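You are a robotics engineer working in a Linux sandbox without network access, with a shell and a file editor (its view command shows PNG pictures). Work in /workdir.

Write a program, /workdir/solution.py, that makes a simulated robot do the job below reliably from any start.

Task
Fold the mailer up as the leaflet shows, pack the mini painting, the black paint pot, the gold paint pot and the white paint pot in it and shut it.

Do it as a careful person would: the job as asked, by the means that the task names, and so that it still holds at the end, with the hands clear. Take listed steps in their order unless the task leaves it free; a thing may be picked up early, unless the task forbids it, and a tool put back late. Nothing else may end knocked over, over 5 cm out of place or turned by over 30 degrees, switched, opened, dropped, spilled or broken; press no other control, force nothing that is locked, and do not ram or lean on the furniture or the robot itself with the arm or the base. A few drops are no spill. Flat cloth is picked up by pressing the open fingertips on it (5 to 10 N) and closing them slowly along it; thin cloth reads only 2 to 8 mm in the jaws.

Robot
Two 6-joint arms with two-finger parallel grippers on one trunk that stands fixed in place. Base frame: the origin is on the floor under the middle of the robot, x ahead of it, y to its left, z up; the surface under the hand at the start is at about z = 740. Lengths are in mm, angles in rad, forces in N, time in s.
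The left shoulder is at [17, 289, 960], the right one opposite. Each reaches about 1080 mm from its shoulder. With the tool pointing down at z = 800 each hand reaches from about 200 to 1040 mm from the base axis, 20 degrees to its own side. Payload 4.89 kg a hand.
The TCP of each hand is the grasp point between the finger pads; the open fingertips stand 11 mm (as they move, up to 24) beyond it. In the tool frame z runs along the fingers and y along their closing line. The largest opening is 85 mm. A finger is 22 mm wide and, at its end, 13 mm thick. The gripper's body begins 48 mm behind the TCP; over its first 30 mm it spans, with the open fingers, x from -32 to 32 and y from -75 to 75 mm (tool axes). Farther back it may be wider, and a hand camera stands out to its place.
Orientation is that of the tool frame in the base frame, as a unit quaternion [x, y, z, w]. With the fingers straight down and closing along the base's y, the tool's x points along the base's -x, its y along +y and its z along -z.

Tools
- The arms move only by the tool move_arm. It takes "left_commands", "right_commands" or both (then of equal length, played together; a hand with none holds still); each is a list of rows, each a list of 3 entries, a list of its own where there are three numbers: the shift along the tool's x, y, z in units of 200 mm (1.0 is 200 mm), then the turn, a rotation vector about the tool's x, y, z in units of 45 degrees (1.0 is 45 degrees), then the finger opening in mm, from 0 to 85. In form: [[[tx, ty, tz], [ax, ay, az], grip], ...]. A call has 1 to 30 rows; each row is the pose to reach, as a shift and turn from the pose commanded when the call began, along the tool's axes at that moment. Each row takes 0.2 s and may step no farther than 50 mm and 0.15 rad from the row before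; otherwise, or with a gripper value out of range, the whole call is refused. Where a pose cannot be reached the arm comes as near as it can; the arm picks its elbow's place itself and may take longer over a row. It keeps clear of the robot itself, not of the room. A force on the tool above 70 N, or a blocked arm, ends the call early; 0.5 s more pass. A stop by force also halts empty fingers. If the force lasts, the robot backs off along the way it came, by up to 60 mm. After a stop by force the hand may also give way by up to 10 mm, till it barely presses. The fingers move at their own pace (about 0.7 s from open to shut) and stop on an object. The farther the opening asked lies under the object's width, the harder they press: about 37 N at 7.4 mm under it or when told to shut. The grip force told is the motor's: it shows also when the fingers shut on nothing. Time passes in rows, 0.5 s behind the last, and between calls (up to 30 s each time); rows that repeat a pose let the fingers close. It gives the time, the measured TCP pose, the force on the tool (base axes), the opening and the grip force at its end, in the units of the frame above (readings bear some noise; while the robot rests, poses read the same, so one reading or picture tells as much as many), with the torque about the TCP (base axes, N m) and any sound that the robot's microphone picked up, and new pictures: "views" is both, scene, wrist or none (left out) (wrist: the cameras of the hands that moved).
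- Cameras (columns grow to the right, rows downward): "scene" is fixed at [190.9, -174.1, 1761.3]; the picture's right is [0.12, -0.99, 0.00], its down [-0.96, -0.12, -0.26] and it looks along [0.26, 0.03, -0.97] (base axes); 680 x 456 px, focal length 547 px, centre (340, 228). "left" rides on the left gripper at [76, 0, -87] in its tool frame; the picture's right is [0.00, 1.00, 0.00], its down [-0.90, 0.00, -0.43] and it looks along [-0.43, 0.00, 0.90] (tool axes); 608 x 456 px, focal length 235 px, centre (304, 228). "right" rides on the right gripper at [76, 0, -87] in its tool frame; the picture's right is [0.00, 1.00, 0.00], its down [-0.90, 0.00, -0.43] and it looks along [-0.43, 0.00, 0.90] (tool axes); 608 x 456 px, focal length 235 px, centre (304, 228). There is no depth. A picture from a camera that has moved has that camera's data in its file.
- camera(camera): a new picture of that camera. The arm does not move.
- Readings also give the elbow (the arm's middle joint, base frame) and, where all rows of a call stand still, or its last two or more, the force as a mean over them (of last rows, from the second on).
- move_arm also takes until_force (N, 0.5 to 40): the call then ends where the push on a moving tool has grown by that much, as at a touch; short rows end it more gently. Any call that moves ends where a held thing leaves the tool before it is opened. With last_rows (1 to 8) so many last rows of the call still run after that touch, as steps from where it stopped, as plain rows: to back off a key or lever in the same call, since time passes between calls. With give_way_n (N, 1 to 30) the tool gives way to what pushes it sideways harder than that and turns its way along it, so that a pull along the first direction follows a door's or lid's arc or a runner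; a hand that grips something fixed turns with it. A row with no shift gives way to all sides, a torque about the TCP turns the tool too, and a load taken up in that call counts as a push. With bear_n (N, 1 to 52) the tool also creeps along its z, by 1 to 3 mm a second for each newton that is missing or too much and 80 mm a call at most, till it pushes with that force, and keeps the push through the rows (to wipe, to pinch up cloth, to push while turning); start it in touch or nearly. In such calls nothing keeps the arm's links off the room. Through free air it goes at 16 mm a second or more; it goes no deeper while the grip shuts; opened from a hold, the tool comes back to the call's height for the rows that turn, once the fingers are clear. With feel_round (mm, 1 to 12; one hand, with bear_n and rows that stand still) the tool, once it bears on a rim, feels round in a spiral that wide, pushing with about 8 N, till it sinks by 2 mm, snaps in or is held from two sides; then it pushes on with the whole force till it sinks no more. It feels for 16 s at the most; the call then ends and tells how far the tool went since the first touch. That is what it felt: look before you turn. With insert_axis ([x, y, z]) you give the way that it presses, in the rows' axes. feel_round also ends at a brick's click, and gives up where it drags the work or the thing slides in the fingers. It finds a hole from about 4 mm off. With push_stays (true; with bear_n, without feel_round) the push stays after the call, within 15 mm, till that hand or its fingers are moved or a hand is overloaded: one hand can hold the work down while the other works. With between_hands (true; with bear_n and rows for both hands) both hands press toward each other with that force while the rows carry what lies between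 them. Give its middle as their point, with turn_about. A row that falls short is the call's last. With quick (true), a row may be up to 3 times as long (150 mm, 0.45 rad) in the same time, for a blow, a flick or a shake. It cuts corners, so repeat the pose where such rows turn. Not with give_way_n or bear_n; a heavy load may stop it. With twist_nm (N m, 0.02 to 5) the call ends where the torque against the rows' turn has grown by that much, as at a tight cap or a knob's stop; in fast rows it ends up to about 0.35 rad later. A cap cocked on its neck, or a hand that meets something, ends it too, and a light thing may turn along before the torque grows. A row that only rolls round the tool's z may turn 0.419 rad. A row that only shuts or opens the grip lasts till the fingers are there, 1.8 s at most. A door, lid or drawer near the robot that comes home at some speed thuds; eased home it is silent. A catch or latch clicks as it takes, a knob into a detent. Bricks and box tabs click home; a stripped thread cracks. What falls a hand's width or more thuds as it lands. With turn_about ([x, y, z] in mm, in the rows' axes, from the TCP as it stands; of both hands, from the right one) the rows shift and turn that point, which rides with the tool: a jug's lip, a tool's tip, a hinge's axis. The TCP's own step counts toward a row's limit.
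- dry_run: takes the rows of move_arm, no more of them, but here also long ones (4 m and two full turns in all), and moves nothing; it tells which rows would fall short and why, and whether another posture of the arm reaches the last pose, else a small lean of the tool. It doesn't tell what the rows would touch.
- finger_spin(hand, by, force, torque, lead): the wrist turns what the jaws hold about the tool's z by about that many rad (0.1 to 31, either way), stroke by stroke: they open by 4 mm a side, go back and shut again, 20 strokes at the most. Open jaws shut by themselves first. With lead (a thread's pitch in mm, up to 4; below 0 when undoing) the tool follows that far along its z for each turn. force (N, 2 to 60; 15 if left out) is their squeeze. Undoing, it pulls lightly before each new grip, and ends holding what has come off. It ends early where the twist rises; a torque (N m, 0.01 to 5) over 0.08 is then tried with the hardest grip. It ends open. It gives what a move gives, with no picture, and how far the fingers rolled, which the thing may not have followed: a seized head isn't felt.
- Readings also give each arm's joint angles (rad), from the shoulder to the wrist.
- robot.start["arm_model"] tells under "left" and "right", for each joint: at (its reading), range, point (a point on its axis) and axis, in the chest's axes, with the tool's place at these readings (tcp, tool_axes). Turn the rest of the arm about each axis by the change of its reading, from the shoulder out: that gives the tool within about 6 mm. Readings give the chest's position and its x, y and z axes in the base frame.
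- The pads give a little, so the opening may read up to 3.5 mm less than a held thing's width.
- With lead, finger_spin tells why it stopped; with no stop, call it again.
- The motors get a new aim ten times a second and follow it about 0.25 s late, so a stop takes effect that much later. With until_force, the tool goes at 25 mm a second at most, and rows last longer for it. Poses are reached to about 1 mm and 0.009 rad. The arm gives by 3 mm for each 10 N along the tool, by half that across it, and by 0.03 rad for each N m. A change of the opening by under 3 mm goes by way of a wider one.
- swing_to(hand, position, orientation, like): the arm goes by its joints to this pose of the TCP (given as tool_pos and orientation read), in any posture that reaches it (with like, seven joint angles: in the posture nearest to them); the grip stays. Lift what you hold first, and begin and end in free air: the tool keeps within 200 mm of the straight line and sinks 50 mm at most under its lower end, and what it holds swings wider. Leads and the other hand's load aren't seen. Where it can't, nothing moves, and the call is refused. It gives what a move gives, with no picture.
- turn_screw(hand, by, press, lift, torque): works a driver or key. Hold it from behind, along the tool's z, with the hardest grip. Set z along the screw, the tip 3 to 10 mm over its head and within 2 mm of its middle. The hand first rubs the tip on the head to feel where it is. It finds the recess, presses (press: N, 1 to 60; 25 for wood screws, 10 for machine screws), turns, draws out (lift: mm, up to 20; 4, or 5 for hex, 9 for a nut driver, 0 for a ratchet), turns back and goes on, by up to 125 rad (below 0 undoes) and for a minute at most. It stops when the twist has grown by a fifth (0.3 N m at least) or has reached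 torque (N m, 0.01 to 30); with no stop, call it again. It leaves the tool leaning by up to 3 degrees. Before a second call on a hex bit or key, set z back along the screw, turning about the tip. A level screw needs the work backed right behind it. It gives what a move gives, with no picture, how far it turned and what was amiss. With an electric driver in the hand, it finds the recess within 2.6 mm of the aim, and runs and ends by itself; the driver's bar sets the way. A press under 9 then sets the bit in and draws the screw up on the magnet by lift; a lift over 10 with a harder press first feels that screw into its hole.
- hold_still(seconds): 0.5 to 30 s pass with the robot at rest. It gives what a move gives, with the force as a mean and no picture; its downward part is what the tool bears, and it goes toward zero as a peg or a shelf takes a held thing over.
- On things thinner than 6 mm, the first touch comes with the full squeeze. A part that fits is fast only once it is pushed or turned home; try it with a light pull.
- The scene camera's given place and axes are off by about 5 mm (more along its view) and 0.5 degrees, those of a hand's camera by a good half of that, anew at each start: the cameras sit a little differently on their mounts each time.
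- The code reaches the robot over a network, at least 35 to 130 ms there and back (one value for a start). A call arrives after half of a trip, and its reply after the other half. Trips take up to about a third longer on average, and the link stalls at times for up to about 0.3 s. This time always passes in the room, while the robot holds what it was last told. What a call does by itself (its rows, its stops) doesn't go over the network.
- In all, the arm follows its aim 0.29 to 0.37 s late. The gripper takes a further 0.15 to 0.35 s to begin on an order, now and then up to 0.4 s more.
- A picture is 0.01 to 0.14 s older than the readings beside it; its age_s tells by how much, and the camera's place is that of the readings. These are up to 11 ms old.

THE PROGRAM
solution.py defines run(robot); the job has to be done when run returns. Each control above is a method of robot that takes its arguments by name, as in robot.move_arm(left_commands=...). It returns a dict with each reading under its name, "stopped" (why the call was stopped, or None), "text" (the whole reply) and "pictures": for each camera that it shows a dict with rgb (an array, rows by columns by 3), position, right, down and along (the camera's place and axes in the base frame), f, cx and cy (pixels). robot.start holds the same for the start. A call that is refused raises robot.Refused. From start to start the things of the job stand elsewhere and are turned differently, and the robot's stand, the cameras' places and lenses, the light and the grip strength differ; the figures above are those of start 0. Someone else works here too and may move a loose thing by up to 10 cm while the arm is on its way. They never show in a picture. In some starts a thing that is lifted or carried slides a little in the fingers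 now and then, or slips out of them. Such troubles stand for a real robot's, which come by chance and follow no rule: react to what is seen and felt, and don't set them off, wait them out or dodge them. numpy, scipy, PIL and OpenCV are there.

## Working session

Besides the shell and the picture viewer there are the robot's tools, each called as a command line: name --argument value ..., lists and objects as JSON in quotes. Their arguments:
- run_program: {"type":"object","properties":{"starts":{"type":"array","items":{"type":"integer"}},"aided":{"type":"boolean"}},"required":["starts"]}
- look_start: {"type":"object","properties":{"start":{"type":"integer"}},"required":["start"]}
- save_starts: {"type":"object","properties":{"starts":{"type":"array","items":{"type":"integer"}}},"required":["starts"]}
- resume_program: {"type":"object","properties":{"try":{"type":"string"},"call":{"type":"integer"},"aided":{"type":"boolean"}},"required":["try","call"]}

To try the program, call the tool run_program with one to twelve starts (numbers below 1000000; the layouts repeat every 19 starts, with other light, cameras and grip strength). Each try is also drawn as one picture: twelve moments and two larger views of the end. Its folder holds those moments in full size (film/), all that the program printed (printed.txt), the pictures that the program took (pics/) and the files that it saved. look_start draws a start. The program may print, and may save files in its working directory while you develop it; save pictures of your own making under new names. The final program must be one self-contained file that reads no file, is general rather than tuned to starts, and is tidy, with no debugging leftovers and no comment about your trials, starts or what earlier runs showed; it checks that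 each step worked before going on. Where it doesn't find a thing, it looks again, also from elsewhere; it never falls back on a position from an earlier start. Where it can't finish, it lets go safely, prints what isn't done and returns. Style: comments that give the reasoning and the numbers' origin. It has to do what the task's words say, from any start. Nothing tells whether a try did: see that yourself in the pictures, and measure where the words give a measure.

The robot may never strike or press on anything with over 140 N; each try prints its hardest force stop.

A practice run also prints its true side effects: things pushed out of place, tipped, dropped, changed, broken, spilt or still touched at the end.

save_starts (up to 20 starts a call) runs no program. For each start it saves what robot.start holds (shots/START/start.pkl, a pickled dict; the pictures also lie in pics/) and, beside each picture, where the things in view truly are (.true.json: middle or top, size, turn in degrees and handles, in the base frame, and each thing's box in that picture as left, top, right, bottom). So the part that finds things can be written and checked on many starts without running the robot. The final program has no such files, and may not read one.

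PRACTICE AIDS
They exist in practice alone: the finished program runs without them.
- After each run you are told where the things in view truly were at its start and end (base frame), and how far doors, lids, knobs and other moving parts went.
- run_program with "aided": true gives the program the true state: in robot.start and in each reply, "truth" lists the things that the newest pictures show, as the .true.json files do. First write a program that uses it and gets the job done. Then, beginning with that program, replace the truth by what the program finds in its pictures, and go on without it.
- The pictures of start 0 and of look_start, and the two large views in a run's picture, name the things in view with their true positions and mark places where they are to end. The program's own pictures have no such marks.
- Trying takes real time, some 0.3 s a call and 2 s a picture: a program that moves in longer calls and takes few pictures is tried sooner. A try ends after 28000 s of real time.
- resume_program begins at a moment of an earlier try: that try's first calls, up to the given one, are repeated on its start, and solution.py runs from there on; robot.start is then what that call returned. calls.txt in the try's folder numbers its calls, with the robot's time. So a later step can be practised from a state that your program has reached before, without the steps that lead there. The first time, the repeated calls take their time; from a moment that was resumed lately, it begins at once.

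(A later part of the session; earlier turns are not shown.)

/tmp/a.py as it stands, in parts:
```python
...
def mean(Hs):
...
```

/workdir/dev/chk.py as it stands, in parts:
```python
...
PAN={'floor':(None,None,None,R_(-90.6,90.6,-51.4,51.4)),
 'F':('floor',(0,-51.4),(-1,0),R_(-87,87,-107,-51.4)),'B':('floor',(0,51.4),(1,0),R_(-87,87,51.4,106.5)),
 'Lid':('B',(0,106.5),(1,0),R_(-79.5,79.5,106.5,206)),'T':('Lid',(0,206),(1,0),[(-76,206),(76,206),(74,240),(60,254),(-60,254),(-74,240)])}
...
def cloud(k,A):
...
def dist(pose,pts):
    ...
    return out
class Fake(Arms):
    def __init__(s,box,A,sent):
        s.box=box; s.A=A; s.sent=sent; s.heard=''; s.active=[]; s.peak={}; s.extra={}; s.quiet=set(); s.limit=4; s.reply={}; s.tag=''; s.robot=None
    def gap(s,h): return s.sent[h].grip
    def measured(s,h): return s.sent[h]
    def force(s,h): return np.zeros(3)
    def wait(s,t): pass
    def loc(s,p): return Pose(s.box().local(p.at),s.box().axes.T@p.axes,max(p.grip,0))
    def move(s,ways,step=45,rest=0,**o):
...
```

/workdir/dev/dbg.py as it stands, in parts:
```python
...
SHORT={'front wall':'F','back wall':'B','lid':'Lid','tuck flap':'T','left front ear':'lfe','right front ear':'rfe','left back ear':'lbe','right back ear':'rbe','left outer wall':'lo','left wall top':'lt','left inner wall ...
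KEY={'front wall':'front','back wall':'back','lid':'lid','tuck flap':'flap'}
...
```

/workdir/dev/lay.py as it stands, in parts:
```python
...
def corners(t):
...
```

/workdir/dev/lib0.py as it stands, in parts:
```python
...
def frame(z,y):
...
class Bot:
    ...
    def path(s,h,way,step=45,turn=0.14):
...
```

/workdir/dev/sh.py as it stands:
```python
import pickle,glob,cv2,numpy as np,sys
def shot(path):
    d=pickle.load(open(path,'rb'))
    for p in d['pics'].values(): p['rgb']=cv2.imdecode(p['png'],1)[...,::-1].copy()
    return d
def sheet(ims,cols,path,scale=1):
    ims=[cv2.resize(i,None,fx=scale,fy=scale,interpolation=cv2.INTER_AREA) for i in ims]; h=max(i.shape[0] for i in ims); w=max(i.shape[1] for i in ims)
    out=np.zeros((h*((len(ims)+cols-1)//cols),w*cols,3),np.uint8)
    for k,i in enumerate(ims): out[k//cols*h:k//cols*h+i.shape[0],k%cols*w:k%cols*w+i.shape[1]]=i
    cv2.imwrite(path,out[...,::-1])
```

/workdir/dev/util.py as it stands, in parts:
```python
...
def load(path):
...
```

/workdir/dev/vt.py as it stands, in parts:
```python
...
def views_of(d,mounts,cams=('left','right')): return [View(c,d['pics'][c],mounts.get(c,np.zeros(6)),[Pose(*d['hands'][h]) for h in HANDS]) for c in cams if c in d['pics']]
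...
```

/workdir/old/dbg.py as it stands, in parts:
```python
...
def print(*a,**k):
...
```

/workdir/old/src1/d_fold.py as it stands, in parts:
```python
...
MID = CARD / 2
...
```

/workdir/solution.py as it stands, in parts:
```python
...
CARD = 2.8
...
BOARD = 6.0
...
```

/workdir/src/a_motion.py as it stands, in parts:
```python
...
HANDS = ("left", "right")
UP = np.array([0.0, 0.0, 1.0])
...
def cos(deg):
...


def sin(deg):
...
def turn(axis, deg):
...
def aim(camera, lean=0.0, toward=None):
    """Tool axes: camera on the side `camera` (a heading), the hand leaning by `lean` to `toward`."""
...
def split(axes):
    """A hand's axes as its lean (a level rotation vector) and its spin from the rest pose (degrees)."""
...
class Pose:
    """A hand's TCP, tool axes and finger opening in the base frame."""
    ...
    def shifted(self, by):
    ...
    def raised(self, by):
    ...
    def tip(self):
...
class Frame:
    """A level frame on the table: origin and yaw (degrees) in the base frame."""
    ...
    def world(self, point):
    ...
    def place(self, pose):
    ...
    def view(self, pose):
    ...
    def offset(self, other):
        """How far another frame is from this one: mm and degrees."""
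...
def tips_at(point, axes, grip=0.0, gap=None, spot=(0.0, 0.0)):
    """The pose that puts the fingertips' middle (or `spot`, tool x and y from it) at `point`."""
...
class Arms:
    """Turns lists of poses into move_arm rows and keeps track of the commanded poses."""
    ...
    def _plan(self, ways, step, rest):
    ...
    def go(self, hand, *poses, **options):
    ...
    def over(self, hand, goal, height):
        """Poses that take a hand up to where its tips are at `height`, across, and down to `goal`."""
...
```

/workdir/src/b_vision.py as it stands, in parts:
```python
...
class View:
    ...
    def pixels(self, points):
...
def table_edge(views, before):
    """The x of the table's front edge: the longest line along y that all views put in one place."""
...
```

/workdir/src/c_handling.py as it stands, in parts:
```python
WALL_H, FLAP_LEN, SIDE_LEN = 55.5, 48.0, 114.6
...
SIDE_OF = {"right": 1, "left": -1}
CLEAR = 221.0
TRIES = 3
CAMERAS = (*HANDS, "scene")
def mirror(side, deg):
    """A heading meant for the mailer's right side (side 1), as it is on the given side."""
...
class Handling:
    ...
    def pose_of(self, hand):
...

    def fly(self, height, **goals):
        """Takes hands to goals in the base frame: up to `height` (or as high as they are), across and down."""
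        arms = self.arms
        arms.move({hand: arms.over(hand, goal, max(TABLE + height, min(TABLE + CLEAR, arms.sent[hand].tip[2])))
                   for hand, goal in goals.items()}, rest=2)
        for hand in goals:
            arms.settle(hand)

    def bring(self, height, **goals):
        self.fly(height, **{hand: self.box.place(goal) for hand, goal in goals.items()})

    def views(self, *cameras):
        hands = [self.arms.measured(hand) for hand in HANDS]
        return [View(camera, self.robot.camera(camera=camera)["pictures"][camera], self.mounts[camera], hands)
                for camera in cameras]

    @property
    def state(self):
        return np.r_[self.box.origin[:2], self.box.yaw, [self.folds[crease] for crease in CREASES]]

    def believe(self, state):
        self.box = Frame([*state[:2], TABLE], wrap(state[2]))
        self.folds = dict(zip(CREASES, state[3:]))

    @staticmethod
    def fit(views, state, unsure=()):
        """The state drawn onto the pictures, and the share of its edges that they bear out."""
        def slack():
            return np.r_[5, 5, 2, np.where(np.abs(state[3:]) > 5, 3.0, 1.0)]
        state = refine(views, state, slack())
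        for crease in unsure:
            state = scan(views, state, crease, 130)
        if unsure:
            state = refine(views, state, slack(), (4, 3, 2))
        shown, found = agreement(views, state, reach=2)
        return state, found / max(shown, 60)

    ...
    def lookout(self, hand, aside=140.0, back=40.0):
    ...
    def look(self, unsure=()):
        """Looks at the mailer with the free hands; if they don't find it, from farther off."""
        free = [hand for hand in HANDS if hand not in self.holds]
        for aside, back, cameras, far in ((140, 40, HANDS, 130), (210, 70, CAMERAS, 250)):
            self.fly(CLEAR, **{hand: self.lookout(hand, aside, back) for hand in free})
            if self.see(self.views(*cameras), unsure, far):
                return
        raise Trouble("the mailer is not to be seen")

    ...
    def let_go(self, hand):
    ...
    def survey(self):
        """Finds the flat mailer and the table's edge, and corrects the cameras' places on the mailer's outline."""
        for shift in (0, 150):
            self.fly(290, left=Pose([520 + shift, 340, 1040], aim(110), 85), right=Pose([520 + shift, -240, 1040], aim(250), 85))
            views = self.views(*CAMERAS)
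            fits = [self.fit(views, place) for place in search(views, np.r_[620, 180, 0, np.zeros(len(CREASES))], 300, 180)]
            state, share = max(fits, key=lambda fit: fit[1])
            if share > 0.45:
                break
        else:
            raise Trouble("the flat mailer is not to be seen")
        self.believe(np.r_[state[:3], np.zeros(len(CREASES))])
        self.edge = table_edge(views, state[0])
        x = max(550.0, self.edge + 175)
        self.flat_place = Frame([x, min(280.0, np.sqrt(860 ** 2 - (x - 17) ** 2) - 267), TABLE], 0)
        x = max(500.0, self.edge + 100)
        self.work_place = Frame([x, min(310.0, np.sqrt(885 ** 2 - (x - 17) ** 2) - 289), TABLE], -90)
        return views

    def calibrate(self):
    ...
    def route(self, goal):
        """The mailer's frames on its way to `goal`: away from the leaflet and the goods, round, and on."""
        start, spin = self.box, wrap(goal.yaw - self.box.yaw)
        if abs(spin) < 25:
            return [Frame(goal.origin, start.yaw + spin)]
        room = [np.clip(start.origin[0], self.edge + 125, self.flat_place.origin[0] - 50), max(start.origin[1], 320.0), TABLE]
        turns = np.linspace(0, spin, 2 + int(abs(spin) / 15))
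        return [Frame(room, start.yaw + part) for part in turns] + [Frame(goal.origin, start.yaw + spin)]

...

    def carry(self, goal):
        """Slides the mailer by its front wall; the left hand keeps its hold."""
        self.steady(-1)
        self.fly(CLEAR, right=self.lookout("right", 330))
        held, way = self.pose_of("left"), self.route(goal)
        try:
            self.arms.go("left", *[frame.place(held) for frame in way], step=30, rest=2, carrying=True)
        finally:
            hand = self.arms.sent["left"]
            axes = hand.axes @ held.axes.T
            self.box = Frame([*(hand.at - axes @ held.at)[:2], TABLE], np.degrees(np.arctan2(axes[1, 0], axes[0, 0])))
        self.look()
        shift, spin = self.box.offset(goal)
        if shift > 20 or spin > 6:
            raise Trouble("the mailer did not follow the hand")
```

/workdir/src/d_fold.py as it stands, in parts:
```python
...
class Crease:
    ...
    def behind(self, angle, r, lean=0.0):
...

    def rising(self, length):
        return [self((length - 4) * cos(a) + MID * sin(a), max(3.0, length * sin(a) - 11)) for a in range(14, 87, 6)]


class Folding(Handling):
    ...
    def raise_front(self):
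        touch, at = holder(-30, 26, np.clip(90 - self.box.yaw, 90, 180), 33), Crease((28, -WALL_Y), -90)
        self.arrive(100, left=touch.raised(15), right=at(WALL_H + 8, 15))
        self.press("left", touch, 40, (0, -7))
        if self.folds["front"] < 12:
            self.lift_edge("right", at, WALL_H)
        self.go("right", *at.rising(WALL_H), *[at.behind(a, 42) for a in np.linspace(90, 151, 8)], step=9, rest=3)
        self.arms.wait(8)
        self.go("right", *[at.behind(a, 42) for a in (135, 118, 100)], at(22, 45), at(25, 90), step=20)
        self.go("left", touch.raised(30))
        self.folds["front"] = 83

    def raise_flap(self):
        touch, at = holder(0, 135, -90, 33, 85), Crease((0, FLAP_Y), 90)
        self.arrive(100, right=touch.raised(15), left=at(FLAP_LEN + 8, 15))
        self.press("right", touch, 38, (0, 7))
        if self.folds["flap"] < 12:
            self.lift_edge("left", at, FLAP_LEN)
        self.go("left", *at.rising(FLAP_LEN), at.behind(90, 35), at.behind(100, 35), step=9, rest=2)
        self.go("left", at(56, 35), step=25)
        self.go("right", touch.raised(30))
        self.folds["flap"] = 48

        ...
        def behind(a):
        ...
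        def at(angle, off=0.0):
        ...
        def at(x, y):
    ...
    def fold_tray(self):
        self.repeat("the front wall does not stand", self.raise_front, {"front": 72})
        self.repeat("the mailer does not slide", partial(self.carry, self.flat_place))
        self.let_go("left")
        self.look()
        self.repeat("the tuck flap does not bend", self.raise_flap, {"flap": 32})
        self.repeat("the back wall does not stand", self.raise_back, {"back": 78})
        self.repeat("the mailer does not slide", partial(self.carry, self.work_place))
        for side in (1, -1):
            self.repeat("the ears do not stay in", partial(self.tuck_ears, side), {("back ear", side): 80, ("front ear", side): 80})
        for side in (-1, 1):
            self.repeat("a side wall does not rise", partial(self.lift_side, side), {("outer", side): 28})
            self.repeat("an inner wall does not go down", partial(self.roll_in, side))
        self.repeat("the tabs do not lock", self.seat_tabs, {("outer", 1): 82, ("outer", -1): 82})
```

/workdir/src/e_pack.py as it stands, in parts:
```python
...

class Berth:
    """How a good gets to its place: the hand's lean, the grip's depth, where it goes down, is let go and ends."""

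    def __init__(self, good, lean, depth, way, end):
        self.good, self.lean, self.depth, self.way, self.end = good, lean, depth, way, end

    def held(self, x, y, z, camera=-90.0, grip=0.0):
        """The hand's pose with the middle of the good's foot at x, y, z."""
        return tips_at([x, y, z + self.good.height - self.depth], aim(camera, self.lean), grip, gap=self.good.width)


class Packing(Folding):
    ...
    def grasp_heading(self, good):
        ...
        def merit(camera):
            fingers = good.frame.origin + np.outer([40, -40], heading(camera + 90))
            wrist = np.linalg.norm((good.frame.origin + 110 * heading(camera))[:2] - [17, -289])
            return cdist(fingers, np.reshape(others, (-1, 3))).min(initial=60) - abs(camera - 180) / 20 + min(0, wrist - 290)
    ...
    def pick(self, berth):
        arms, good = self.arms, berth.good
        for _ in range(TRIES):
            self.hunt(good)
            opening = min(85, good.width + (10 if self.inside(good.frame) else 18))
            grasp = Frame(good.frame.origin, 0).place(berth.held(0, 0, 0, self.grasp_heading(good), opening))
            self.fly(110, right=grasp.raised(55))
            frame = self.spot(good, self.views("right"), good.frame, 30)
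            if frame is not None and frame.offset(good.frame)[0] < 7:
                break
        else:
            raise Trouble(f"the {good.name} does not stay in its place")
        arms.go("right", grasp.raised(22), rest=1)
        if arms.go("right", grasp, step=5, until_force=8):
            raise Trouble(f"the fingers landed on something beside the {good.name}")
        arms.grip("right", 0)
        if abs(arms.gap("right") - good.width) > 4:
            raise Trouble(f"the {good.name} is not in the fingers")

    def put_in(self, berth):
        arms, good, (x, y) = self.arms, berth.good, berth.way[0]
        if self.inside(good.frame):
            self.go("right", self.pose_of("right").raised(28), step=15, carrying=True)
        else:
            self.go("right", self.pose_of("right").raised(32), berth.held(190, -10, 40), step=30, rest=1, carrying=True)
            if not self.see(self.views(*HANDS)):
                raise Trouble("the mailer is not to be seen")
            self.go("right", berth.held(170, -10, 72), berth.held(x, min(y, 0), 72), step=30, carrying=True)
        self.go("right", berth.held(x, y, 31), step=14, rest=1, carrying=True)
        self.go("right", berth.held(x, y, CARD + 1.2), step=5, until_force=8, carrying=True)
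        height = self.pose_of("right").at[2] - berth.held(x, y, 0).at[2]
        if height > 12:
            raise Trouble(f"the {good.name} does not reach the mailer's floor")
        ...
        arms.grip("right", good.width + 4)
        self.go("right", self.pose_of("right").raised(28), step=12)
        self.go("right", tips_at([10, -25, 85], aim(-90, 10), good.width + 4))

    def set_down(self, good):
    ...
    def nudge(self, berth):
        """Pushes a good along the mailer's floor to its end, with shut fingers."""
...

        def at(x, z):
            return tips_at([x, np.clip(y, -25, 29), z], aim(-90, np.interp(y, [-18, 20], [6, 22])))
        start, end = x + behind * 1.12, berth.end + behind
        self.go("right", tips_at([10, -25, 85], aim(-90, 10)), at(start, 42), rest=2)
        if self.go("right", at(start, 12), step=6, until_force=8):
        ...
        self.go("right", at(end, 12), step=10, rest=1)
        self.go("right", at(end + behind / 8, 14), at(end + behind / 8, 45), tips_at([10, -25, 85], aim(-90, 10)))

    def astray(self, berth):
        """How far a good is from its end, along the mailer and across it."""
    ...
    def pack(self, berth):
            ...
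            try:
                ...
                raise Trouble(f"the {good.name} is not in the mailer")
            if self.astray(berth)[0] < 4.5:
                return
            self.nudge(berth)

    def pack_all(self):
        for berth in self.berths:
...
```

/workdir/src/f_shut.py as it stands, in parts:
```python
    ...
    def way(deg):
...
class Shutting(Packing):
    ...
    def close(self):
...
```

```bash
cd /workdir; python3 - <<'E'
s=open('/workdir/dev/chk.py').read()
head=s[:s.index('class Fake')]
open('/workdir/dev/mock.py','w').write(head+'''
import pickle; sys.path.insert(0,'/workdir/dev'); import lay; from kin import Arm
_d=open('/workdir/dev/dbg.py').read(); exec(_d[_d.index('SHORT='):_d.index('START=')]); NAME={v:SHORT[k] for k,v in KEY.items()}
EDGE={0:356,4:303,5:454,6:311,8:303,11:601,15:354,16:350}
def who():
    f=sys._getframe(2)
    while f.f_code.co_name in ('go','move','bring','fly','grip','<dictcomp>','<genexpr>'): f=f.f_back
    return f"{f.f_code.co_name}:{f.f_lineno}"
class Fake(Arms):
    def __init__(s,job,start,card):
        s.job=job; s.reply=start; s.sent={h:Arms.measured(s,h) for h in HANDS}; s.card=card; s.A={h:Arm(start,h) for h in HANDS}
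        s.q={h:np.array(start[h+'_joint angles'])[[0,1,3,4,5,6]] for h in HANDS}; s.out={}; s.rows=0; s.want=None
    def gap(s,h):
        if s.sent[h].grip>0: return s.sent[h].grip
        f=sys._getframe(1); n=f.f_code.co_name
        return 9 if n=='roll_in' else f.f_locals['good'].width if n=='pick' else CARD
    def measured(s,h): return s.sent[h]
    def force(s,h): return np.zeros(3)
    def wait(s,t): s.rows+=5*t
    def note(s,k,v,tag): 
        if v<s.out.get((k,tag),1e9): s.out[k,tag]=v
    def move(s,ways,step=45,rest=0,**o):
        plans=s._plan(ways,step,0); n=len(next(iter(plans.values()))); tag=who(); s.rows+=n+rest+3
        for i in range(n):
            for h in plans:
                p=s.sent[h]=plans[h][i]; A=s.A[h]; q,e=A.ik(p.at,p.axes,s.q[h],15); s.q[h]=q
                m=np.minimum(q-A.rng[:,0],A.rng[:,1]-q); m[2]=min(q[2]-0.2,2.9-q[2])
                if e>1: s.note(h+' ik',-e,tag)
                elif m.min()<0.12: s.note(h+f' j{m.argmin()}',m.min(),tag)
                if s.leaf is not None:
                    d=min(v[0] for v in dist(p,s.leaf).values())
                    if d<25: s.note(h+' leaflet',d,tag)
                if s.card and s.job.box is not None and tag.split(':')[0] in s.card:
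                    F={NAME[k]:v for k,v in s.job.folds.items()}
                    for k in PAN:
                        if k=='floor': continue
                        for part,(d,_) in dist(s.job.box.view(p),cloud(k,F)).items():
                            if d<3: s.note(f"{h} {part}-{k}",d,tag)
            if all(np.linalg.norm(s.sent[h].at-s.sent['left'].at)<330 for h in HANDS):
                L=s.sent['left']; pts=L.at+np.array([[x,y,z] for x in (-40,0,40) for y in (-60,0,60) for z in (-70,-130,-200,-280)]+[[100,0,-90],[100,0,-120],[0,0,0]])@L.axes.T
                d=min(v[0] for v in dist(s.sent['right'],pts).values())
                if d<12: s.note('hands',d,tag)
class Job(Shutting):
    def __init__(s,st,card=()):
        start=pickle.load(open(f'/workdir/shots/{st}/start.pkl','rb'))
        class R: pass
        R.start=start; super().__init__(R); s.arms=Fake(s,start,card); s.T=T=lay.L[st]; s.st=st; s.arms.leaf=None
        if 'mailer leaflet' in T:
            C=lay.corners(T['mailer leaflet']); c=C.mean(0); a=np.radians(T['mailer leaflet']['yaw']); sx,sy=T['mailer leaflet']['size'][:2]
            u=np.array([np.cos(a),np.sin(a)]); v=np.array([-u[1],u[0]])
            if sx<sy: u,v,sx,sy=v,u,sy,sx
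            s.arms.leaf=np.array([[*(c+u*i+v*j*sy/2),740+265*(1-abs(j))] for i in np.linspace(-sx/2,sx/2,22) for j in np.linspace(-1,1,25)])
        for g in s.goods: g.frame=Frame([*T[g.name]['centre'][:2],BOARD],T[g.name]['yaw'])
    def views(s,*a): return []
    def see(s,*a,**k): return True
    def in_place(s): return True
    def spot(s,g,*a): return g.frame
    def press(s,h,t,*a): s.go(h,t)
    def nudge(s,b): super().nudge(b); b.good.frame=Frame(s.box.world([b.end,b.way[-1][1],CARD]),0)
    def start(s):
        s.fly(290, left=Pose([520, 340, 1040], aim(110), 85), right=Pose([520, -240, 1040], aim(250), 85))
        m=s.T['mailer']; s.box=Frame([*m['centre'][:2],TABLE],m['yaw']); s.edge=EDGE.get(s.st,330)
        x = max(550.0, s.edge + 175); s.flat_place = Frame([x, min(280.0, np.sqrt(860 ** 2 - (x - 17) ** 2) - 267), TABLE], 0)
        x = max(500.0, s.edge + 100); s.work_place = Frame([x, min(310.0, np.sqrt(885 ** 2 - (x - 17) ** 2) - 289), TABLE], -90)
        for headings in ((90, 120), (240, 270), (130, 230)):
            s.fly(CLEAR, **{hand: Pose(s.lookout(hand, 150).at, aim(camera), 85) for hand, camera in zip(HANDS, headings)})
if __name__=='__main__':
    for st in map(int,sys.argv[1].split(',')):
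        j=Job(st,sys.argv[2].split(',') if len(sys.argv)>2 else ()); j.start(); j.fold_tray(); j.pack_all(); j.close()
        print(st,f"{j.arms.rows/5:.0f}s",'; '.join(f"{t} {k} {v:.2g}" for (k,t),v in j.arms.out.items()))
''')
E
(python3 dev/mock.py 0,1,2,3,4,5,6,7,8,9 > /tmp/m1.txt 2>&1 &  python3 dev/mock.py 10,11,12,13,14,15,16,17,18 > /tmp/m2.txt 2>&1; wait); cut -c1-700 /tmp/m1.txt /tmp/m2.txt
```

```text
Traceback (most recent call last):
  File "/workdir/dev/mock.py", line 116, in <module>
    j=Job(st,sys.argv[2].split(',') if len(sys.argv)>2 else ()); j.start(); j.fold_tray(); j.pack_all(); j.close()
  File "/workdir/dev/mock.py", line 94, in __init__
    R.start=start; super().__init__(R); s.arms=Fake(s,start,card); s.T=T=lay.L[st]; s.st=st; s.arms.leaf=None
                                               ~~~~^^^^^^^^^^^^^^
  File "/workdir/dev/mock.py", line 58, in __init__
    s.job=job; s.reply=start; s.sent={h:Arms.measured(s,h) for h in HANDS}; s.card=card; s.A={h:Arm(start,h) for h in HANDS}
                                        ~~~~~~~~~~~~~^^^^^
  File "<string>", line 137, in measured
  File "/workdir/dev/mock.py", line 61, in gap
    if s.sent[h].grip>0: return s.sent[h].grip
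       ^^^^^^
AttributeError: 'Fake' object has no attribute 'sent'
Traceback (most recent call last):
  File "/workdir/dev/mock.py", line 116, in <module>
    j=Job(st,sys.argv[2].split(',') if len(sys.argv)>2 else ()); j.start(); j.fold_tray(); j.pack_all(); j.close()
  File "/workdir/dev/mock.py", line 94, in __init__
    R.start=start; super().__init__(R); s.arms=Fake(s,start,card); s.T=T=lay.L[st]; s.st=st; s.arms.leaf=None
                                               ~~~~^^^^^^^^^^^^^^
  File "/workdir/dev/mock.py", line 58, in __init__
    s.job=job; s.reply=start; s.sent={h:Arms.measured(s,h) for h in HANDS}; s.card=card; s.A={h:Arm(start,h) for h in HANDS}
                                        ~~~~~~~~~~~~~^^^^^
  File "<string>", line 137, in measured
  File "/workdir/dev/mock.py", line 61, in gap
    if s.sent[h].grip>0: return s.sent[h].grip
       ^^^^^^
AttributeError: 'Fake' object has no attribute 'sent'
```

```bash
cd /workdir; sed -i 's/s.sent={h:Arms.measured(s,h) for h in HANDS}; s.card/s.sent={h:Pose(start[h+"_tool_pos"],Rotation.from_quat(start[h+"_orientation"]).as_matrix(),85) for h in HANDS}; s.card/' dev/mock.py
export OMP_NUM_THREADS=1; (python3 dev/mock.py 0,1,2,3,4,5,6,7,8,9 > /tmp/m1.txt 2>&1 &  python3 dev/mock.py 10,11,12,13,14,15,16,17,18 > /tmp/m2.txt 2>&1; wait); cut -c1-700 /tmp/m1.txt /tmp/m2.txt
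```

```text
0 576s raise_front:45 hands 2.5; raise_front:47 hands 7.7; look:91 hands -19; let_go:130 hands 4.8; let_go:131 hands -7.2; raise_back:77 hands 2.2; raise_back:79 hands 11
1 569s look:91 hands -19; let_go:130 hands 4.8; let_go:131 hands -7.2; raise_back:77 hands 2.2; raise_back:79 hands 11; fold_wing:39 right leaflet 23
2 572s carry:244 left j2 0.12; look:91 hands -19; let_go:130 hands 4.8; let_go:131 hands -7.2; raise_back:77 hands 2.2; raise_back:79 hands 11
3 571s raise_front:45 hands 11; carry:244 left j2 0.085; look:91 hands -19; let_go:130 hands 4.8; let_go:131 hands -7.2; raise_back:77 hands 2.2; raise_back:79 hands 11
4 573s raise_front:45 hands 2.5; raise_front:47 hands 7.7; carry:244 left j2 -0.012; look:91 hands -19; let_go:130 hands 4.8; let_go:131 hands -7.2; raise_back:77 hands 2.2; raise_back:79 hands 11
5 572s raise_front:45 hands 2.5; raise_front:47 hands 7.7; look:91 hands -19; let_go:130 hands 4.8; let_go:131 hands -7.2; arrive:106 right ik -13; arrive:106 right j2 -0.51; arrive:108 right j2 -0.54; press:105 right j2 -0.52; raise_flap:59 right j2 -0.54; look:91 right j2 -0.53; look:91 right ik -6.8; raise_back:77 hands 2.2; raise_back:79 hands 11
6 569s arrive:106 left j2 0.05; arrive:108 left j2 0.05; steady:231 left j2 0.059; steady:232 left j2 0.081; steady:233 left j2 0.081; carry:244 left j2 0.0069; look:91 hands -19; let_go:130 hands 4.8; let_go:131 hands -7.2; raise_back:77 hands 2.2; raise_back:79 hands 11; tuck_ear:96 right leaflet 11; tuck_ear:97 right leaflet 7.6; fold_wing:39 right leaflet 6.9; fold_wing:40 right leaflet 13
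7 571s arrive:106 left j2 0.078; arrive:108 left j2 0.078; steady:231 left j2 0.098; carry:244 left j2 0.065; look:91 hands -19; let_go:130 hands 4.8; let_go:131 hands -7.2; raise_back:77 hands 2.2; raise_back:79 hands 11
8 567s raise_front:45 hands 2.5; raise_front:47 hands 7.7; carry:244 left j2 0.041; look:91 hands -19; let_go:130 hands 4.8; let_go:131 hands -7.2; raise_back:77 hands 2.2; raise_back:79 hands 11
9 572s raise_front:45 hands 2.5; raise_front:47 hands 7.7; carry:244 left j2 0.07; look:91 hands -19; let_go:130 hands 4.8; let_go:131 hands -7.2; raise_back:77 hands 2.2; raise_back:79 hands 11
10 577s raise_front:45 hands 2.5; raise_front:47 hands 7.7; carry:244 left j2 0.08; look:91 hands -19; let_go:130 hands 4.8; let_go:131 hands -7.2; raise_back:77 hands 2.2; raise_back:79 hands 11
11 570s raise_front:45 right j2 -0.037; raise_front:45 right ik -43; raise_front:47 right ik -31; raise_front:47 right j2 -0.12; look:91 right j2 -1.9; look:91 right ik -25; look:91 hands -19; let_go:130 hands 4.8; let_go:131 hands -7.2; arrive:106 right j2 -1.6; arrive:106 right ik -16; press:105 right j2 -1.6; arrive:108 right j2 -1.6; raise_back:77 hands 2.2; raise_back:79 hands 11; raise_back:81 right j2 -1.9; steady:226 right j2 -1.4; carry:241 right j2 -1.5; tuck_ear:96 right j2 -1.8; tuck_ear:97 right j2 -1.8; tuck_ear:99 right j2 -1.5; steady:231 right j2 -1.5; steady:232 right j2 -1.4; steady:233 right j2 -1.3; lift_side:130 right j2 -1.4; lift_side:133 right j2 -1.7; roll_in:142 ri
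12 570s raise_front:45 hands 2.5; raise_front:47 hands 7.7; look:91 hands -19; let_go:130 hands 4.8; let_go:131 hands -7.2; raise_back:77 hands 2.2; raise_back:79 hands 11
13 571s raise_front:45 hands 2.5; raise_front:47 hands 7.7; look:91 hands -19; let_go:130 hands 4.8; let_go:131 hands -7.2; raise_back:77 hands 2.2; raise_back:79 hands 11
14 570s raise_front:45 hands 2.5; raise_front:47 hands 7.7; carry:244 left j2 0.077; look:91 hands -19; let_go:130 hands 4.8; let_go:131 hands -7.2; raise_back:77 hands 2.2; raise_back:79 hands 11
15 565s look:91 hands -19; let_go:130 hands 4.8; let_go:131 hands -7.2; raise_back:77 hands 2.2; raise_back:79 hands 11
16 574s look:91 hands -19; let_go:130 hands 4.8; let_go:131 hands -7.2; raise_back:77 hands 2.2; raise_back:79 hands 11
17 568s carry:244 left j2 0.1; look:91 hands -19; let_go:130 hands 4.8; let_go:131 hands -7.2; raise_back:77 hands 2.2; raise_back:79 hands 11
18 569s arrive:106 left j2 0.059; arrive:108 left j2 0.059; steady:231 left j2 0.071; steady:232 left j2 0.094; steady:233 left j2 0.094; carry:244 left j2 0.062; look:91 hands -19; let_go:130 hands 4.8; let_go:131 hands -7.2; raise_back:77 hands 2.2; raise_back:79 hands 11
```

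```bash
cd /workdir; python3 - <<'E'
p='/workdir/src/c_handling.py'; s=open(p).read()
s=s.replace('''        """Takes hands to goals in the base frame: up to `height` (or as high as they are), across and down."""
        arms = self.arms
        arms.move({hand: arms.over(hand, goal, max(TABLE + height, min(TABLE + CLEAR, arms.sent[hand].tip[2])))
                   for hand, goal in goals.items()}, rest=2)
''','''        """Takes hands to goals in the base frame: up to `height`, across and down. High hands stay above the lid."""
        arms, lid = self.arms, TABLE + CLEAR * (self.folds["back"] > 20)
        arms.move({hand: arms.over(hand, goal, max(TABLE + height, min(lid, arms.sent[hand].tip[2])))
                   for hand, goal in goals.items()}, rest=2)
''')
s=s.replace('''    @staticmethod
    def on_front(side, angle, grip=0.0):
        """The pose that grips the front wall toward one end, with the wall at `angle`."""
        axes = turn([1, 0, 0], 90 - angle) @ aim(mirror(side, 0), 15)
''','''    def on_front(self, side, angle, grip=0.0):
        """The pose that grips the front wall toward one end, with the wall at `angle`."""
        axes = turn([1, 0, 0], 90 - angle) @ aim(mirror(side, 0), 15 if self.folds["back"] > 20 else 0)
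''')
s=s.replace('''    def carry(self, goal):
        """Slides the mailer by its front wall; the left hand keeps its hold."""''','''    def carry(self, goal, keep_hold):
        """Slides the mailer by its front wall, with the left hand."""''')
s=s.replace('''        self.look()
        shift, spin = self.box.offset(goal)''','''        if not keep_hold:
            self.let_go("left")
        self.look()
        shift, spin = self.box.offset(goal)''')
s=s.replace("np.clip(start.origin[0], self.edge + 125, self.flat_place.origin[0] - 50)","np.clip(start.origin[0], self.flat_place.origin[0] - 80, self.flat_place.origin[0] - 40)")
s=s.replace('''        self.edge = table_edge(views, state[0])
        x = max(550.0, self.edge + 175)
        self.flat_place = Frame([x, min(280.0, np.sqrt(860 ** 2 - (x - 17) ** 2) - 267), TABLE], 0)
        x = max(500.0, self.edge + 100)
        self.work_place = Frame([x, min(310.0, np.sqrt(885 ** 2 - (x - 17) ** 2) - 289), TABLE], -90)
        return views
''','''        self.choose_places(table_edge(views, state[0]))
        return views

    def choose_places(self, edge):
        self.edge = edge
        x = max(550.0, edge + 165)
        self.flat_place = Frame([x, min(280.0, np.sqrt(835 ** 2 - (x - 17) ** 2) - 267), TABLE], 0)
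        x = max(500.0, edge + 100)
        self.work_place = Frame([x, min(335.0, np.sqrt(885 ** 2 - (x - 17) ** 2) - 289), TABLE], -90)
''')
open(p,'w').write(s)
p='/workdir/src/d_fold.py'; s=open(p).read()
s=s.replace('''partial(self.carry, self.flat_place))
        self.let_go("left")
        self.look()
''','''partial(self.carry, self.flat_place, keep_hold=False))
''').replace("partial(self.carry, self.work_place)","partial(self.carry, self.work_place, keep_hold=True)")
open(p,'w').write(s)
p='/workdir/dev/mock.py'; s=open(p).read()
a=s.index("; s.edge=EDGE"); b=s.index("        for headings in")
s=s[:a]+"; s.choose_places(EDGE.get(s.st,330))\n"+s[b:]
s=s.replace("s.q[h]=q\n","s.q[h]=q if q[2]>0.2 else s.q[h]\n").replace("if d<12: s.note('hands'","if d<2: s.note('hands'").replace("if d<25","if d<30")
s=s.replace("print(st,f","print(st,j.flat_place.origin[:2],j.work_place.origin[:2],f").replace("m[2]=min(q[2]-0.2,2.9-q[2])","m[2]=min(q[2]-0.25,2.9-q[2])")
open(p,'w').write(s)
E
export OMP_NUM_THREADS=1; (python3 dev/mock.py 0,1,4,5,6 > /tmp/m1.txt 2>&1 &  python3 dev/mock.py 7,8,11,14,15,18 > /tmp/m2.txt 2>&1; wait); cut -c1-900 /tmp/m1.txt /tmp/m2.txt
```

```text
0 [550. 280.] [500. 335.] 573s 
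1 [550. 280.] [500. 335.] 566s 
4 [550. 280.] [500. 335.] 571s look:91 hands -5.2
5 [619. 280.] [554. 335.] 569s look:91 hands 0.094; look:91 right j2 -0.27
6 [550. 280.] [500. 335.] 566s tuck_ear:96 right leaflet 9.9; tuck_ear:97 right leaflet 8.3; fold_wing:39 right leaflet 7.2; fold_wing:40 right leaflet 19
7 [550. 280.] [500. 335.] 566s 
8 [550. 280.] [500. 335.] 564s look:91 hands -1.5
11 [766.  102.1] [701.  272.6] 567s raise_front:45 right j2 -0.087; raise_front:45 right ik -42; raise_front:47 right ik -37; raise_front:47 right j2 -0.17; look:91 right j2 -0.14; look:91 right ik -26; look:91 hands -29; put_in:118 right j2 -0.25; put_in:119 right j2 -0.14; put_in:120 right j2 -0.043; put_in:124 right j2 -0.012; put_in:125 right j2 -0.012; put_in:126 right j2 -0.054; look_in:69 right j2 -0.045; hunt:52 right j2 -0.045
14 [550. 280.] [500. 335.] 567s 
15 [550. 280.] [500. 335.] 562s arrive:106 hands 1.7; arrive:108 hands 1.7
18 [550. 280.] [500. 335.] 566s 
```

```bash
cd /workdir; cat > /tmp/u.py <<'E'
exec(open('/workdir/dev/vt.py').read())
import lay
d=shot('/workdir/runs/040_start44/shot001.pkl'); T=lay.L[6]['mailer leaflet']; print(T); C=lay.corners(T); print(C)
ims=[]
for v in views_of(d,{},('left','right','scene')):
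    im=v.rgb.astype(np.uint8).copy()
    for c in C:
        for z,col in ((740,(255,0,0)),(1005,(0,0,255))): cv2.circle(im,tuple(v.pixels(np.array([*c,z])).astype(int)),4,col,-1)
    for i in range(4): cv2.circle(im,tuple(v.pixels(np.array([*(C[i]+C[i-1])/2,1005])).astype(int)),4,(0,200,0),-1)
    ims.append(im)
sheet(ims,3,'/workdir/tmp/a.png',0.8)
E
python3 /tmp/u.py
```

```text
{'name': 'mailer leaflet', 'centre': [753.0, -77.0, 873.0], 'size': [420.0, 193.0, 265.0], 'yaw': -84.0, 'tilt': 0, 'foot_top_z': [740.0, 1005.0], 'box': [0, 226, 279, 449]}
[[ 870.9 -275.8]
 [ 679.  -295.9]
 [ 635.1  121.8]
 [ 827.   141.9]]
```

View /workdir/tmp/a.png

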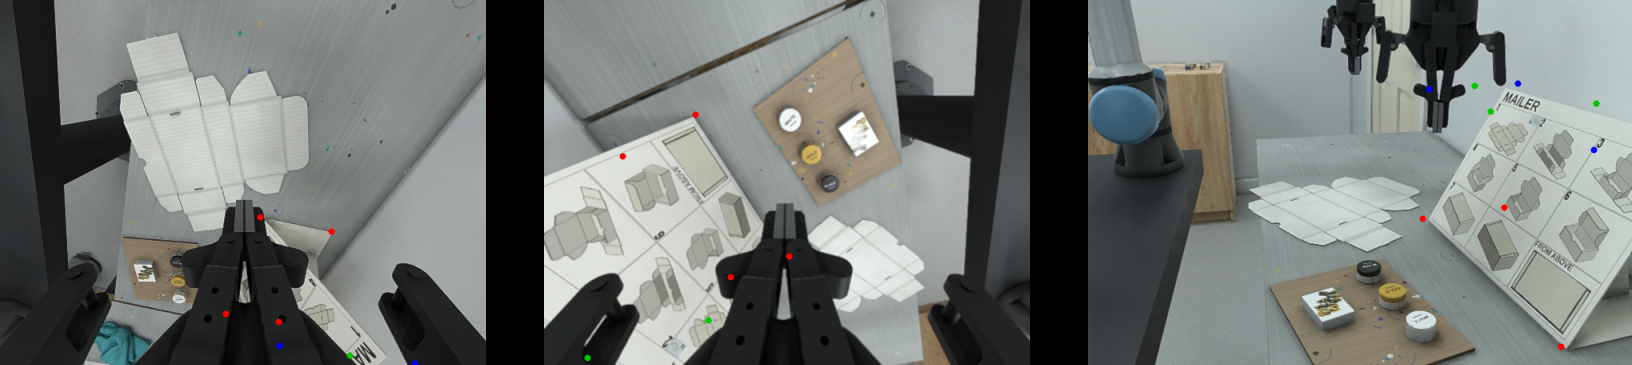

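```bash
cd /workdir; python3 - <<'E'
p='/workdir/dev/mock.py'; s=open(p).read()
s=s.replace("s.arms.leaf=np.array([[*(c+u*i+v*j*sy/2),740+265*(1-abs(j))]","v=v*np.sign(v[0]); s.arms.leaf=np.array([[*(c+u*i+v*j*sy/2),740+np.interp(j,[-0.93,0.7,1],[0,265,0])]")
open(p,'w').write(s)
p='/workdir/src/c_handling.py'; s=open(p).read()
s=s.replace('''        arms, lid = self.arms, TABLE + CLEAR * (self.folds["back"] > 20)
        arms.move({hand: arms.over(hand, goal, max(TABLE + height, min(lid, arms.sent[hand].tip[2])))
''','''        arms = self.arms
        arms.move({hand: arms.over(hand, goal, max(TABLE + height, min(TABLE + self.headroom, arms.sent[hand].tip[2])))
''')
s=s.replace('''    def fly(self, height''','''    @property
    def headroom(self):
        return CLEAR if self.folds["back"] > 20 else 100.0

    def fly(self, height''')
s=s.replace("self.fly(CLEAR, **{hand: self.lookout(hand, aside, back)","self.fly(self.headroom, **{hand: self.lookout(hand, aside, back)")
s=s.replace("np.sqrt(835 ** 2","np.sqrt(860 ** 2").replace("np.sqrt(885 ** 2","np.sqrt(858 ** 2")
open(p,'w').write(s)
p='/workdir/src/d_fold.py'; s=open(p).read()
s=s.replace('''    def rising(self, length):
        return [self((length - 4) * cos(a) + MID * sin(a), max(3.0, length * sin(a) - 11)) for a in range(14, 87, 6)]
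''','''    def rising(self, length, lean=0.0):
        return [self((length - 4) * cos(a) + MID * sin(a), max(3.0, length * sin(a) - 11), lean * np.clip((a - 20) / 45, 0, 1))
                for a in range(14, 87, 6)]
''')
s=s.replace('''        self.go("right", *at.rising(WALL_H), *[at.behind(a, 42) for a in np.linspace(90, 151, 8)], step=9, rest=3)
        self.arms.wait(8)
        self.go("right", *[at.behind(a, 42) for a in (135, 118, 100)], at(22, 45), at(25, 90), step=20)
        self.go("left", touch.raised(30))
''','''        lean = np.clip((np.linalg.norm(self.box.origin[:2] - RIGHT_SHOULDER) - 820) / 4, 0, 24)
        self.go("right", *at.rising(WALL_H, lean), *[at.behind(a, 42, lean) for a in np.linspace(90, 151, 8)], step=9, rest=3)
        self.arms.wait(8)
        self.go("right", *[at.behind(a, 42, lean) for a in (135, 118, 100)], at(22, 45, lean), at(25, 90, lean), step=20)
        self.go("left", touch.raised(20), touch.shifted(20 * UP - 110 * touch.axes[:, 2]))
''')
s=s.replace('''        self.go("right", touch.raised(30))
        self.folds["flap"] = 48''','''        self.go("right", touch.raised(20), touch.shifted(20 * UP - 90 * touch.axes[:, 2]))
        self.folds["flap"] = 48''')
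open(p,'w').write(s)
p='/workdir/src/e_pack.py'; s=open(p).read()
s=s.replace("[:2] - [17, -289])","[:2] - RIGHT_SHOULDER)")
s=s.replace('''            if self.astray(berth)[0] < 4.5:
                return
            self.nudge(berth)
''','''            if self.astray(berth)[0] < 4.5:
                break
            self.nudge(berth)
        self.bring(130, right=tips_at([200, -45, 130], aim(-90), 85))
''')
open(p,'w').write(s)
p='/workdir/src/c_handling.py'; s=open(p).read()
s=s.replace('CLEAR = 221.0\n','RIGHT_SHOULDER = np.array([17.0, -289.0])\nCLEAR = 221.0\n'); open(p,'w').write(s)
E
export OMP_NUM_THREADS=1; (python3 dev/mock.py 0,4,5,6,8,11,15 > /tmp/m1.txt 2>&1 &  python3 dev/mock.py 1 put_in,nudge,look_in,pack,shut,fold_wing,press_home,hunt > /tmp/m2.txt 2>&1; wait); cut -c1-2600 /tmp/m1.txt /tmp/m2.txt
```

```text
0 [550. 280.] [500. 335.] 579s 
4 [550. 280.] [500. 335.] 577s 
5 [619. 280.] [554. 335.] 575s 
6 [550. 280.] [500. 335.] 572s tuck_ear:98 right leaflet 25; tuck_ear:99 right leaflet 21
8 [550. 280.] [500. 335.] 570s 
11 [766.  155.6] [701. 229.] 571s arrive:111 right j2 -0.037; arrive:113 right j2 0.0045; press:105 right j2 -0.0019; raise_flap:61 right j2 0.0081
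15 [550. 280.] [500. 335.] 568s arrive:111 hands 1.7; arrive:113 hands 1.7
1 [550. 280.] [500. 335.] 572s put_in:118 right block-T -7.8; put_in:119 right block-T -7.6; put_in:120 right block-T -5.9; put_in:126 right block-T -10; put_in:127 right block-T -6; nudge:146 right block-T -11; nudge:147 right block-T -7.3; nudge:150 right block-T -12; fold_wing:36 left fin+-F -0.85; fold_wing:36 left fin--F -2.4; fold_wing:40 right fin+-rw -5.9; fold_wing:42 right link--rw 1.2; fold_wing:42 right fin--Lid 0.72; fold_wing:42 right link--Lid 2; fold_wing:42 right link--T 2.1; fold_wing:42 right fin--rw 0.72; fold_wing:42 right palm-rw 2.7; fold_wing:36 right fin+-F -2.4; fold_wing:36 right fin--F -0.85; fold_wing:40 left fin--lw -5.9; fold_wing:42 left link+-lw 1.2; fold_wing:42 left fin+-Lid 0.72; fold_wing:42 left link+-Lid 2; fold_wing:42 left link+-T 2.1; fold_wing:42 left fin+-lw 0.72; fold_wing:42 left palm-lw 2.7; shut:55 left fin+-Lid -9.4; shut:55 left fin+-T -12; shut:55 left link+-T -21; shut:55 left link+-Lid 2.1; shut:55 left base-T -5.5; shut:56 left link+-T -18; shut:56 left base-T -13; shut:56 left link+-Lid 0.47; shut:58 left link+-T -16; shut:58 left base-T -20; shut:58 left link+-Lid -12; shut:58 left fin+-Lid -1.9; shut:58 left block-T 1.8; shut:60 left fin+-Lid 1.7; shut:60 left link+-Lid -8.8; shut:60 left link+-T -8.7; shut:60 left base-T -14; shut:61 left link+-Lid 0.083; shut:61 left base-T -6.3; shut:61 left fin+-Lid 2.8; shut:62 left fin+-Lid 2.9; shut:62 left link+-Lid -0.63; shut:62 left base-T -12; shut:63 left link+-Lid -0.71; shut:63 left base-T -11; shut:63 left fin+-Lid 2.7; shut:64 left fin+-Lid 2.7; shut:64 left link+-Lid -0.71; shut:64 left link+-T -21; shut:64 left base-T -6.3; shut:64 left fin+-T -12; press_home:71 left fin+-Lid -5.8; press_home:71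 left fin--Lid -5; press_home:73 left fin+-Lid -1.9; press_home:73 left fin--Lid -1.9
```

```bash
cd /workdir; python3 - <<'E'
p='/workdir/src/c_handling.py'; s=open(p).read()
s=s.replace("np.sqrt(860 ** 2","np.sqrt(848 ** 2"); open(p,'w').write(s)
p='/workdir/src/e_pack.py'; s=open(p).read()
s=s.replace('''class Berth:''','''def reach_in(x, y, z, lean, grip=0.0, gap=None):
    """The fingertips at x, y, z in the mailer. Higher up the hand leans more, to pass the flap that hangs over."""
    return tips_at([x, y, z], aim(-90, max(lean, np.interp(z, [18, 36], [6, 17]))), grip, gap)


class Berth:''')
s=s.replace('''    def held(self, x, y, z, camera=-90.0, grip=0.0):
        """The hand's pose with the middle of the good's foot at x, y, z."""
        return tips_at([x, y, z + self.good.height - self.depth], aim(camera, self.lean), grip, gap=self.good.width)
''','''    def grasp(self, camera, grip):
        good = self.good
        return tips_at(good.frame.origin + (good.height - self.depth) * UP, aim(camera, self.lean), grip, good.width)

    def held(self, x, y, z, grip=0.0):
        """The hand's pose with the middle of the good's foot at x, y, z in the mailer."""
        return reach_in(x, y, z + self.good.height - self.depth, self.lean, grip, self.good.width)
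''')
s=s.replace("grasp = Frame(good.frame.origin, 0).place(berth.held(0, 0, 0, self.grasp_heading(good), opening))","grasp = berth.grasp(self.grasp_heading(good), opening)")
s=s.replace('''        self.go("right", self.pose_of("right").raised(28), step=12)
        self.go("right", tips_at([10, -25, 85], aim(-90, 10), good.width + 4))
''','''        self.go("right", *[berth.held(*berth.way[-1], z, good.width + 4) for z in (12, 31)], step=10)
        self.go("right", reach_in(10, -25, 85, 0, good.width + 4))
''')
s=s.replace('''            return tips_at([x, np.clip(y, -25, 29), z], aim(-90, np.interp(y, [-18, 20], [6, 22])))''','''            return reach_in(x, np.clip(y, -25, 29), z, np.interp(y, [-18, 20], [6, 22]))''')
s=s.replace("tips_at([10, -25, 85], aim(-90, 10))","reach_in(10, -25, 85, 0)")
s=s.replace("at(start, 42), rest=2)","at(start, 38), rest=2)").replace("at(end + behind / 8, 45)","at(end + behind / 8, 38)")
open(p,'w').write(s)
E
export OMP_NUM_THREADS=1; (python3 dev/mock.py 11,9,1 > /tmp/m1.txt 2>&1 &  sed -i 's/if d<3: s.note(f/if d<5: s.note(f/' dev/mock.py; python3 dev/mock.py 1 put_in,nudge,look_in,pack,hunt > /tmp/m2.txt 2>&1; wait); cut -c1-2600 /tmp/m1.txt /tmp/m2.txt; grep -n "" src/e_pack.py | sed -n '118,160p'
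```

```text
11 [766.  130.6] [701. 229.] 573s 
9 [550. 280.] [500. 335.] 575s 
1 [550. 280.] [500. 335.] 574s 
1 [550. 280.] [500. 335.] 574s put_in:128 right block-T -7.6; put_in:129 right block-T -5.9; put_in:135 right block-T -9.5; put_in:136 right block-T 1.1; nudge:155 right block-T -8; nudge:156 right block-T -4.8; nudge:159 right block-T -8; put_in:129 right link+-F 4.8; put_in:129 right link--F 4.8; put_in:134 right fin--rt 4.3; put_in:134 right fin--ri 4.3; put_in:135 right link+-F 4.1; put_in:135 right link--F 4.1
118:
119:    def put_in(self, berth):
120:        arms, good, (x, y) = self.arms, berth.good, berth.way[0]
121:        if self.inside(good.frame):
122:            self.go("right", self.pose_of("right").raised(28), step=15, carrying=True)
123:        else:
124:            self.go("right", self.pose_of("right").raised(32), berth.held(190, -10, 40), step=30, rest=1, carrying=True)
125:            if not self.see(self.views(*HANDS)):
126:                raise Trouble("the mailer is not to be seen")
127:            self.go("right", berth.held(170, -10, 72), berth.held(x, min(y, 0), 72), step=30, carrying=True)
128:        self.go("right", berth.held(x, y, 31), step=14, rest=1, carrying=True)
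129:        self.go("right", berth.held(x, y, CARD + 1.2), step=5, until_force=8, carrying=True)
130:        height = self.pose_of("right").at[2] - berth.held(x, y, 0).at[2]
131:        if height > 12:
132:            raise Trouble(f"the {good.name} does not reach the mailer's floor")
133:        self.go("right", *[berth.held(*point, height) for point in berth.way], step=6, rest=1, carrying=True)
134:        arms.grip("right", good.width + 4)
135:        self.go("right", *[berth.held(*berth.way[-1], z, good.width + 4) for z in (12, 31)], step=10)
136:        self.go("right", reach_in(10, -25, 85, 0, good.width + 4))
137:
138:    def set_down(self, good):
139:        """After a setback: lowers what the hand still holds onto what is below, and notes where the good is."""
140:        arms = self.arms
141:        if arms.sent["right"].grip == 0 and arms.gap("right") > 30:
142:            pose = arms.sent["right"]
143:            arms.go("right", pose.raised(TABLE + 8 - pose.tip[2]), step=10, until_force=6)
144:        good.frame = Frame([*arms.sent["right"].tip[:2], BOARD], 0)
145:
146:    def nudge(self, berth):
147:        """Pushes a good along the mailer's floor to its end, with shut fingers."""
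148:        good = berth.good
149:        x, y, _ = self.box.local(good.frame.origin)
150:        behind = np.sign(x - berth.end) * (good.width / 2 + FINGER)
151:
152:        def at(x, z):
153:            return reach_in(x, np.clip(y, -25, 29), z, np.interp(y, [-18, 20], [6, 22]))
154:        start, end = x + behind * 1.12, berth.end + behind
155:        self.go("right", reach_in(10, -25, 85, 0), at(start, 38), rest=2)
156:        if self.go("right", at(start, 12), step=6, until_force=8):
157:            raise Trouble(f"there is no room for the fingers beside the {good.name}")
158:        self.go("right", at(end, 12), step=10, rest=1)
159:        self.go("right", at(end + behind / 8, 14), at(end + behind / 8, 38), reach_in(10, -25, 85, 0))
160:
```

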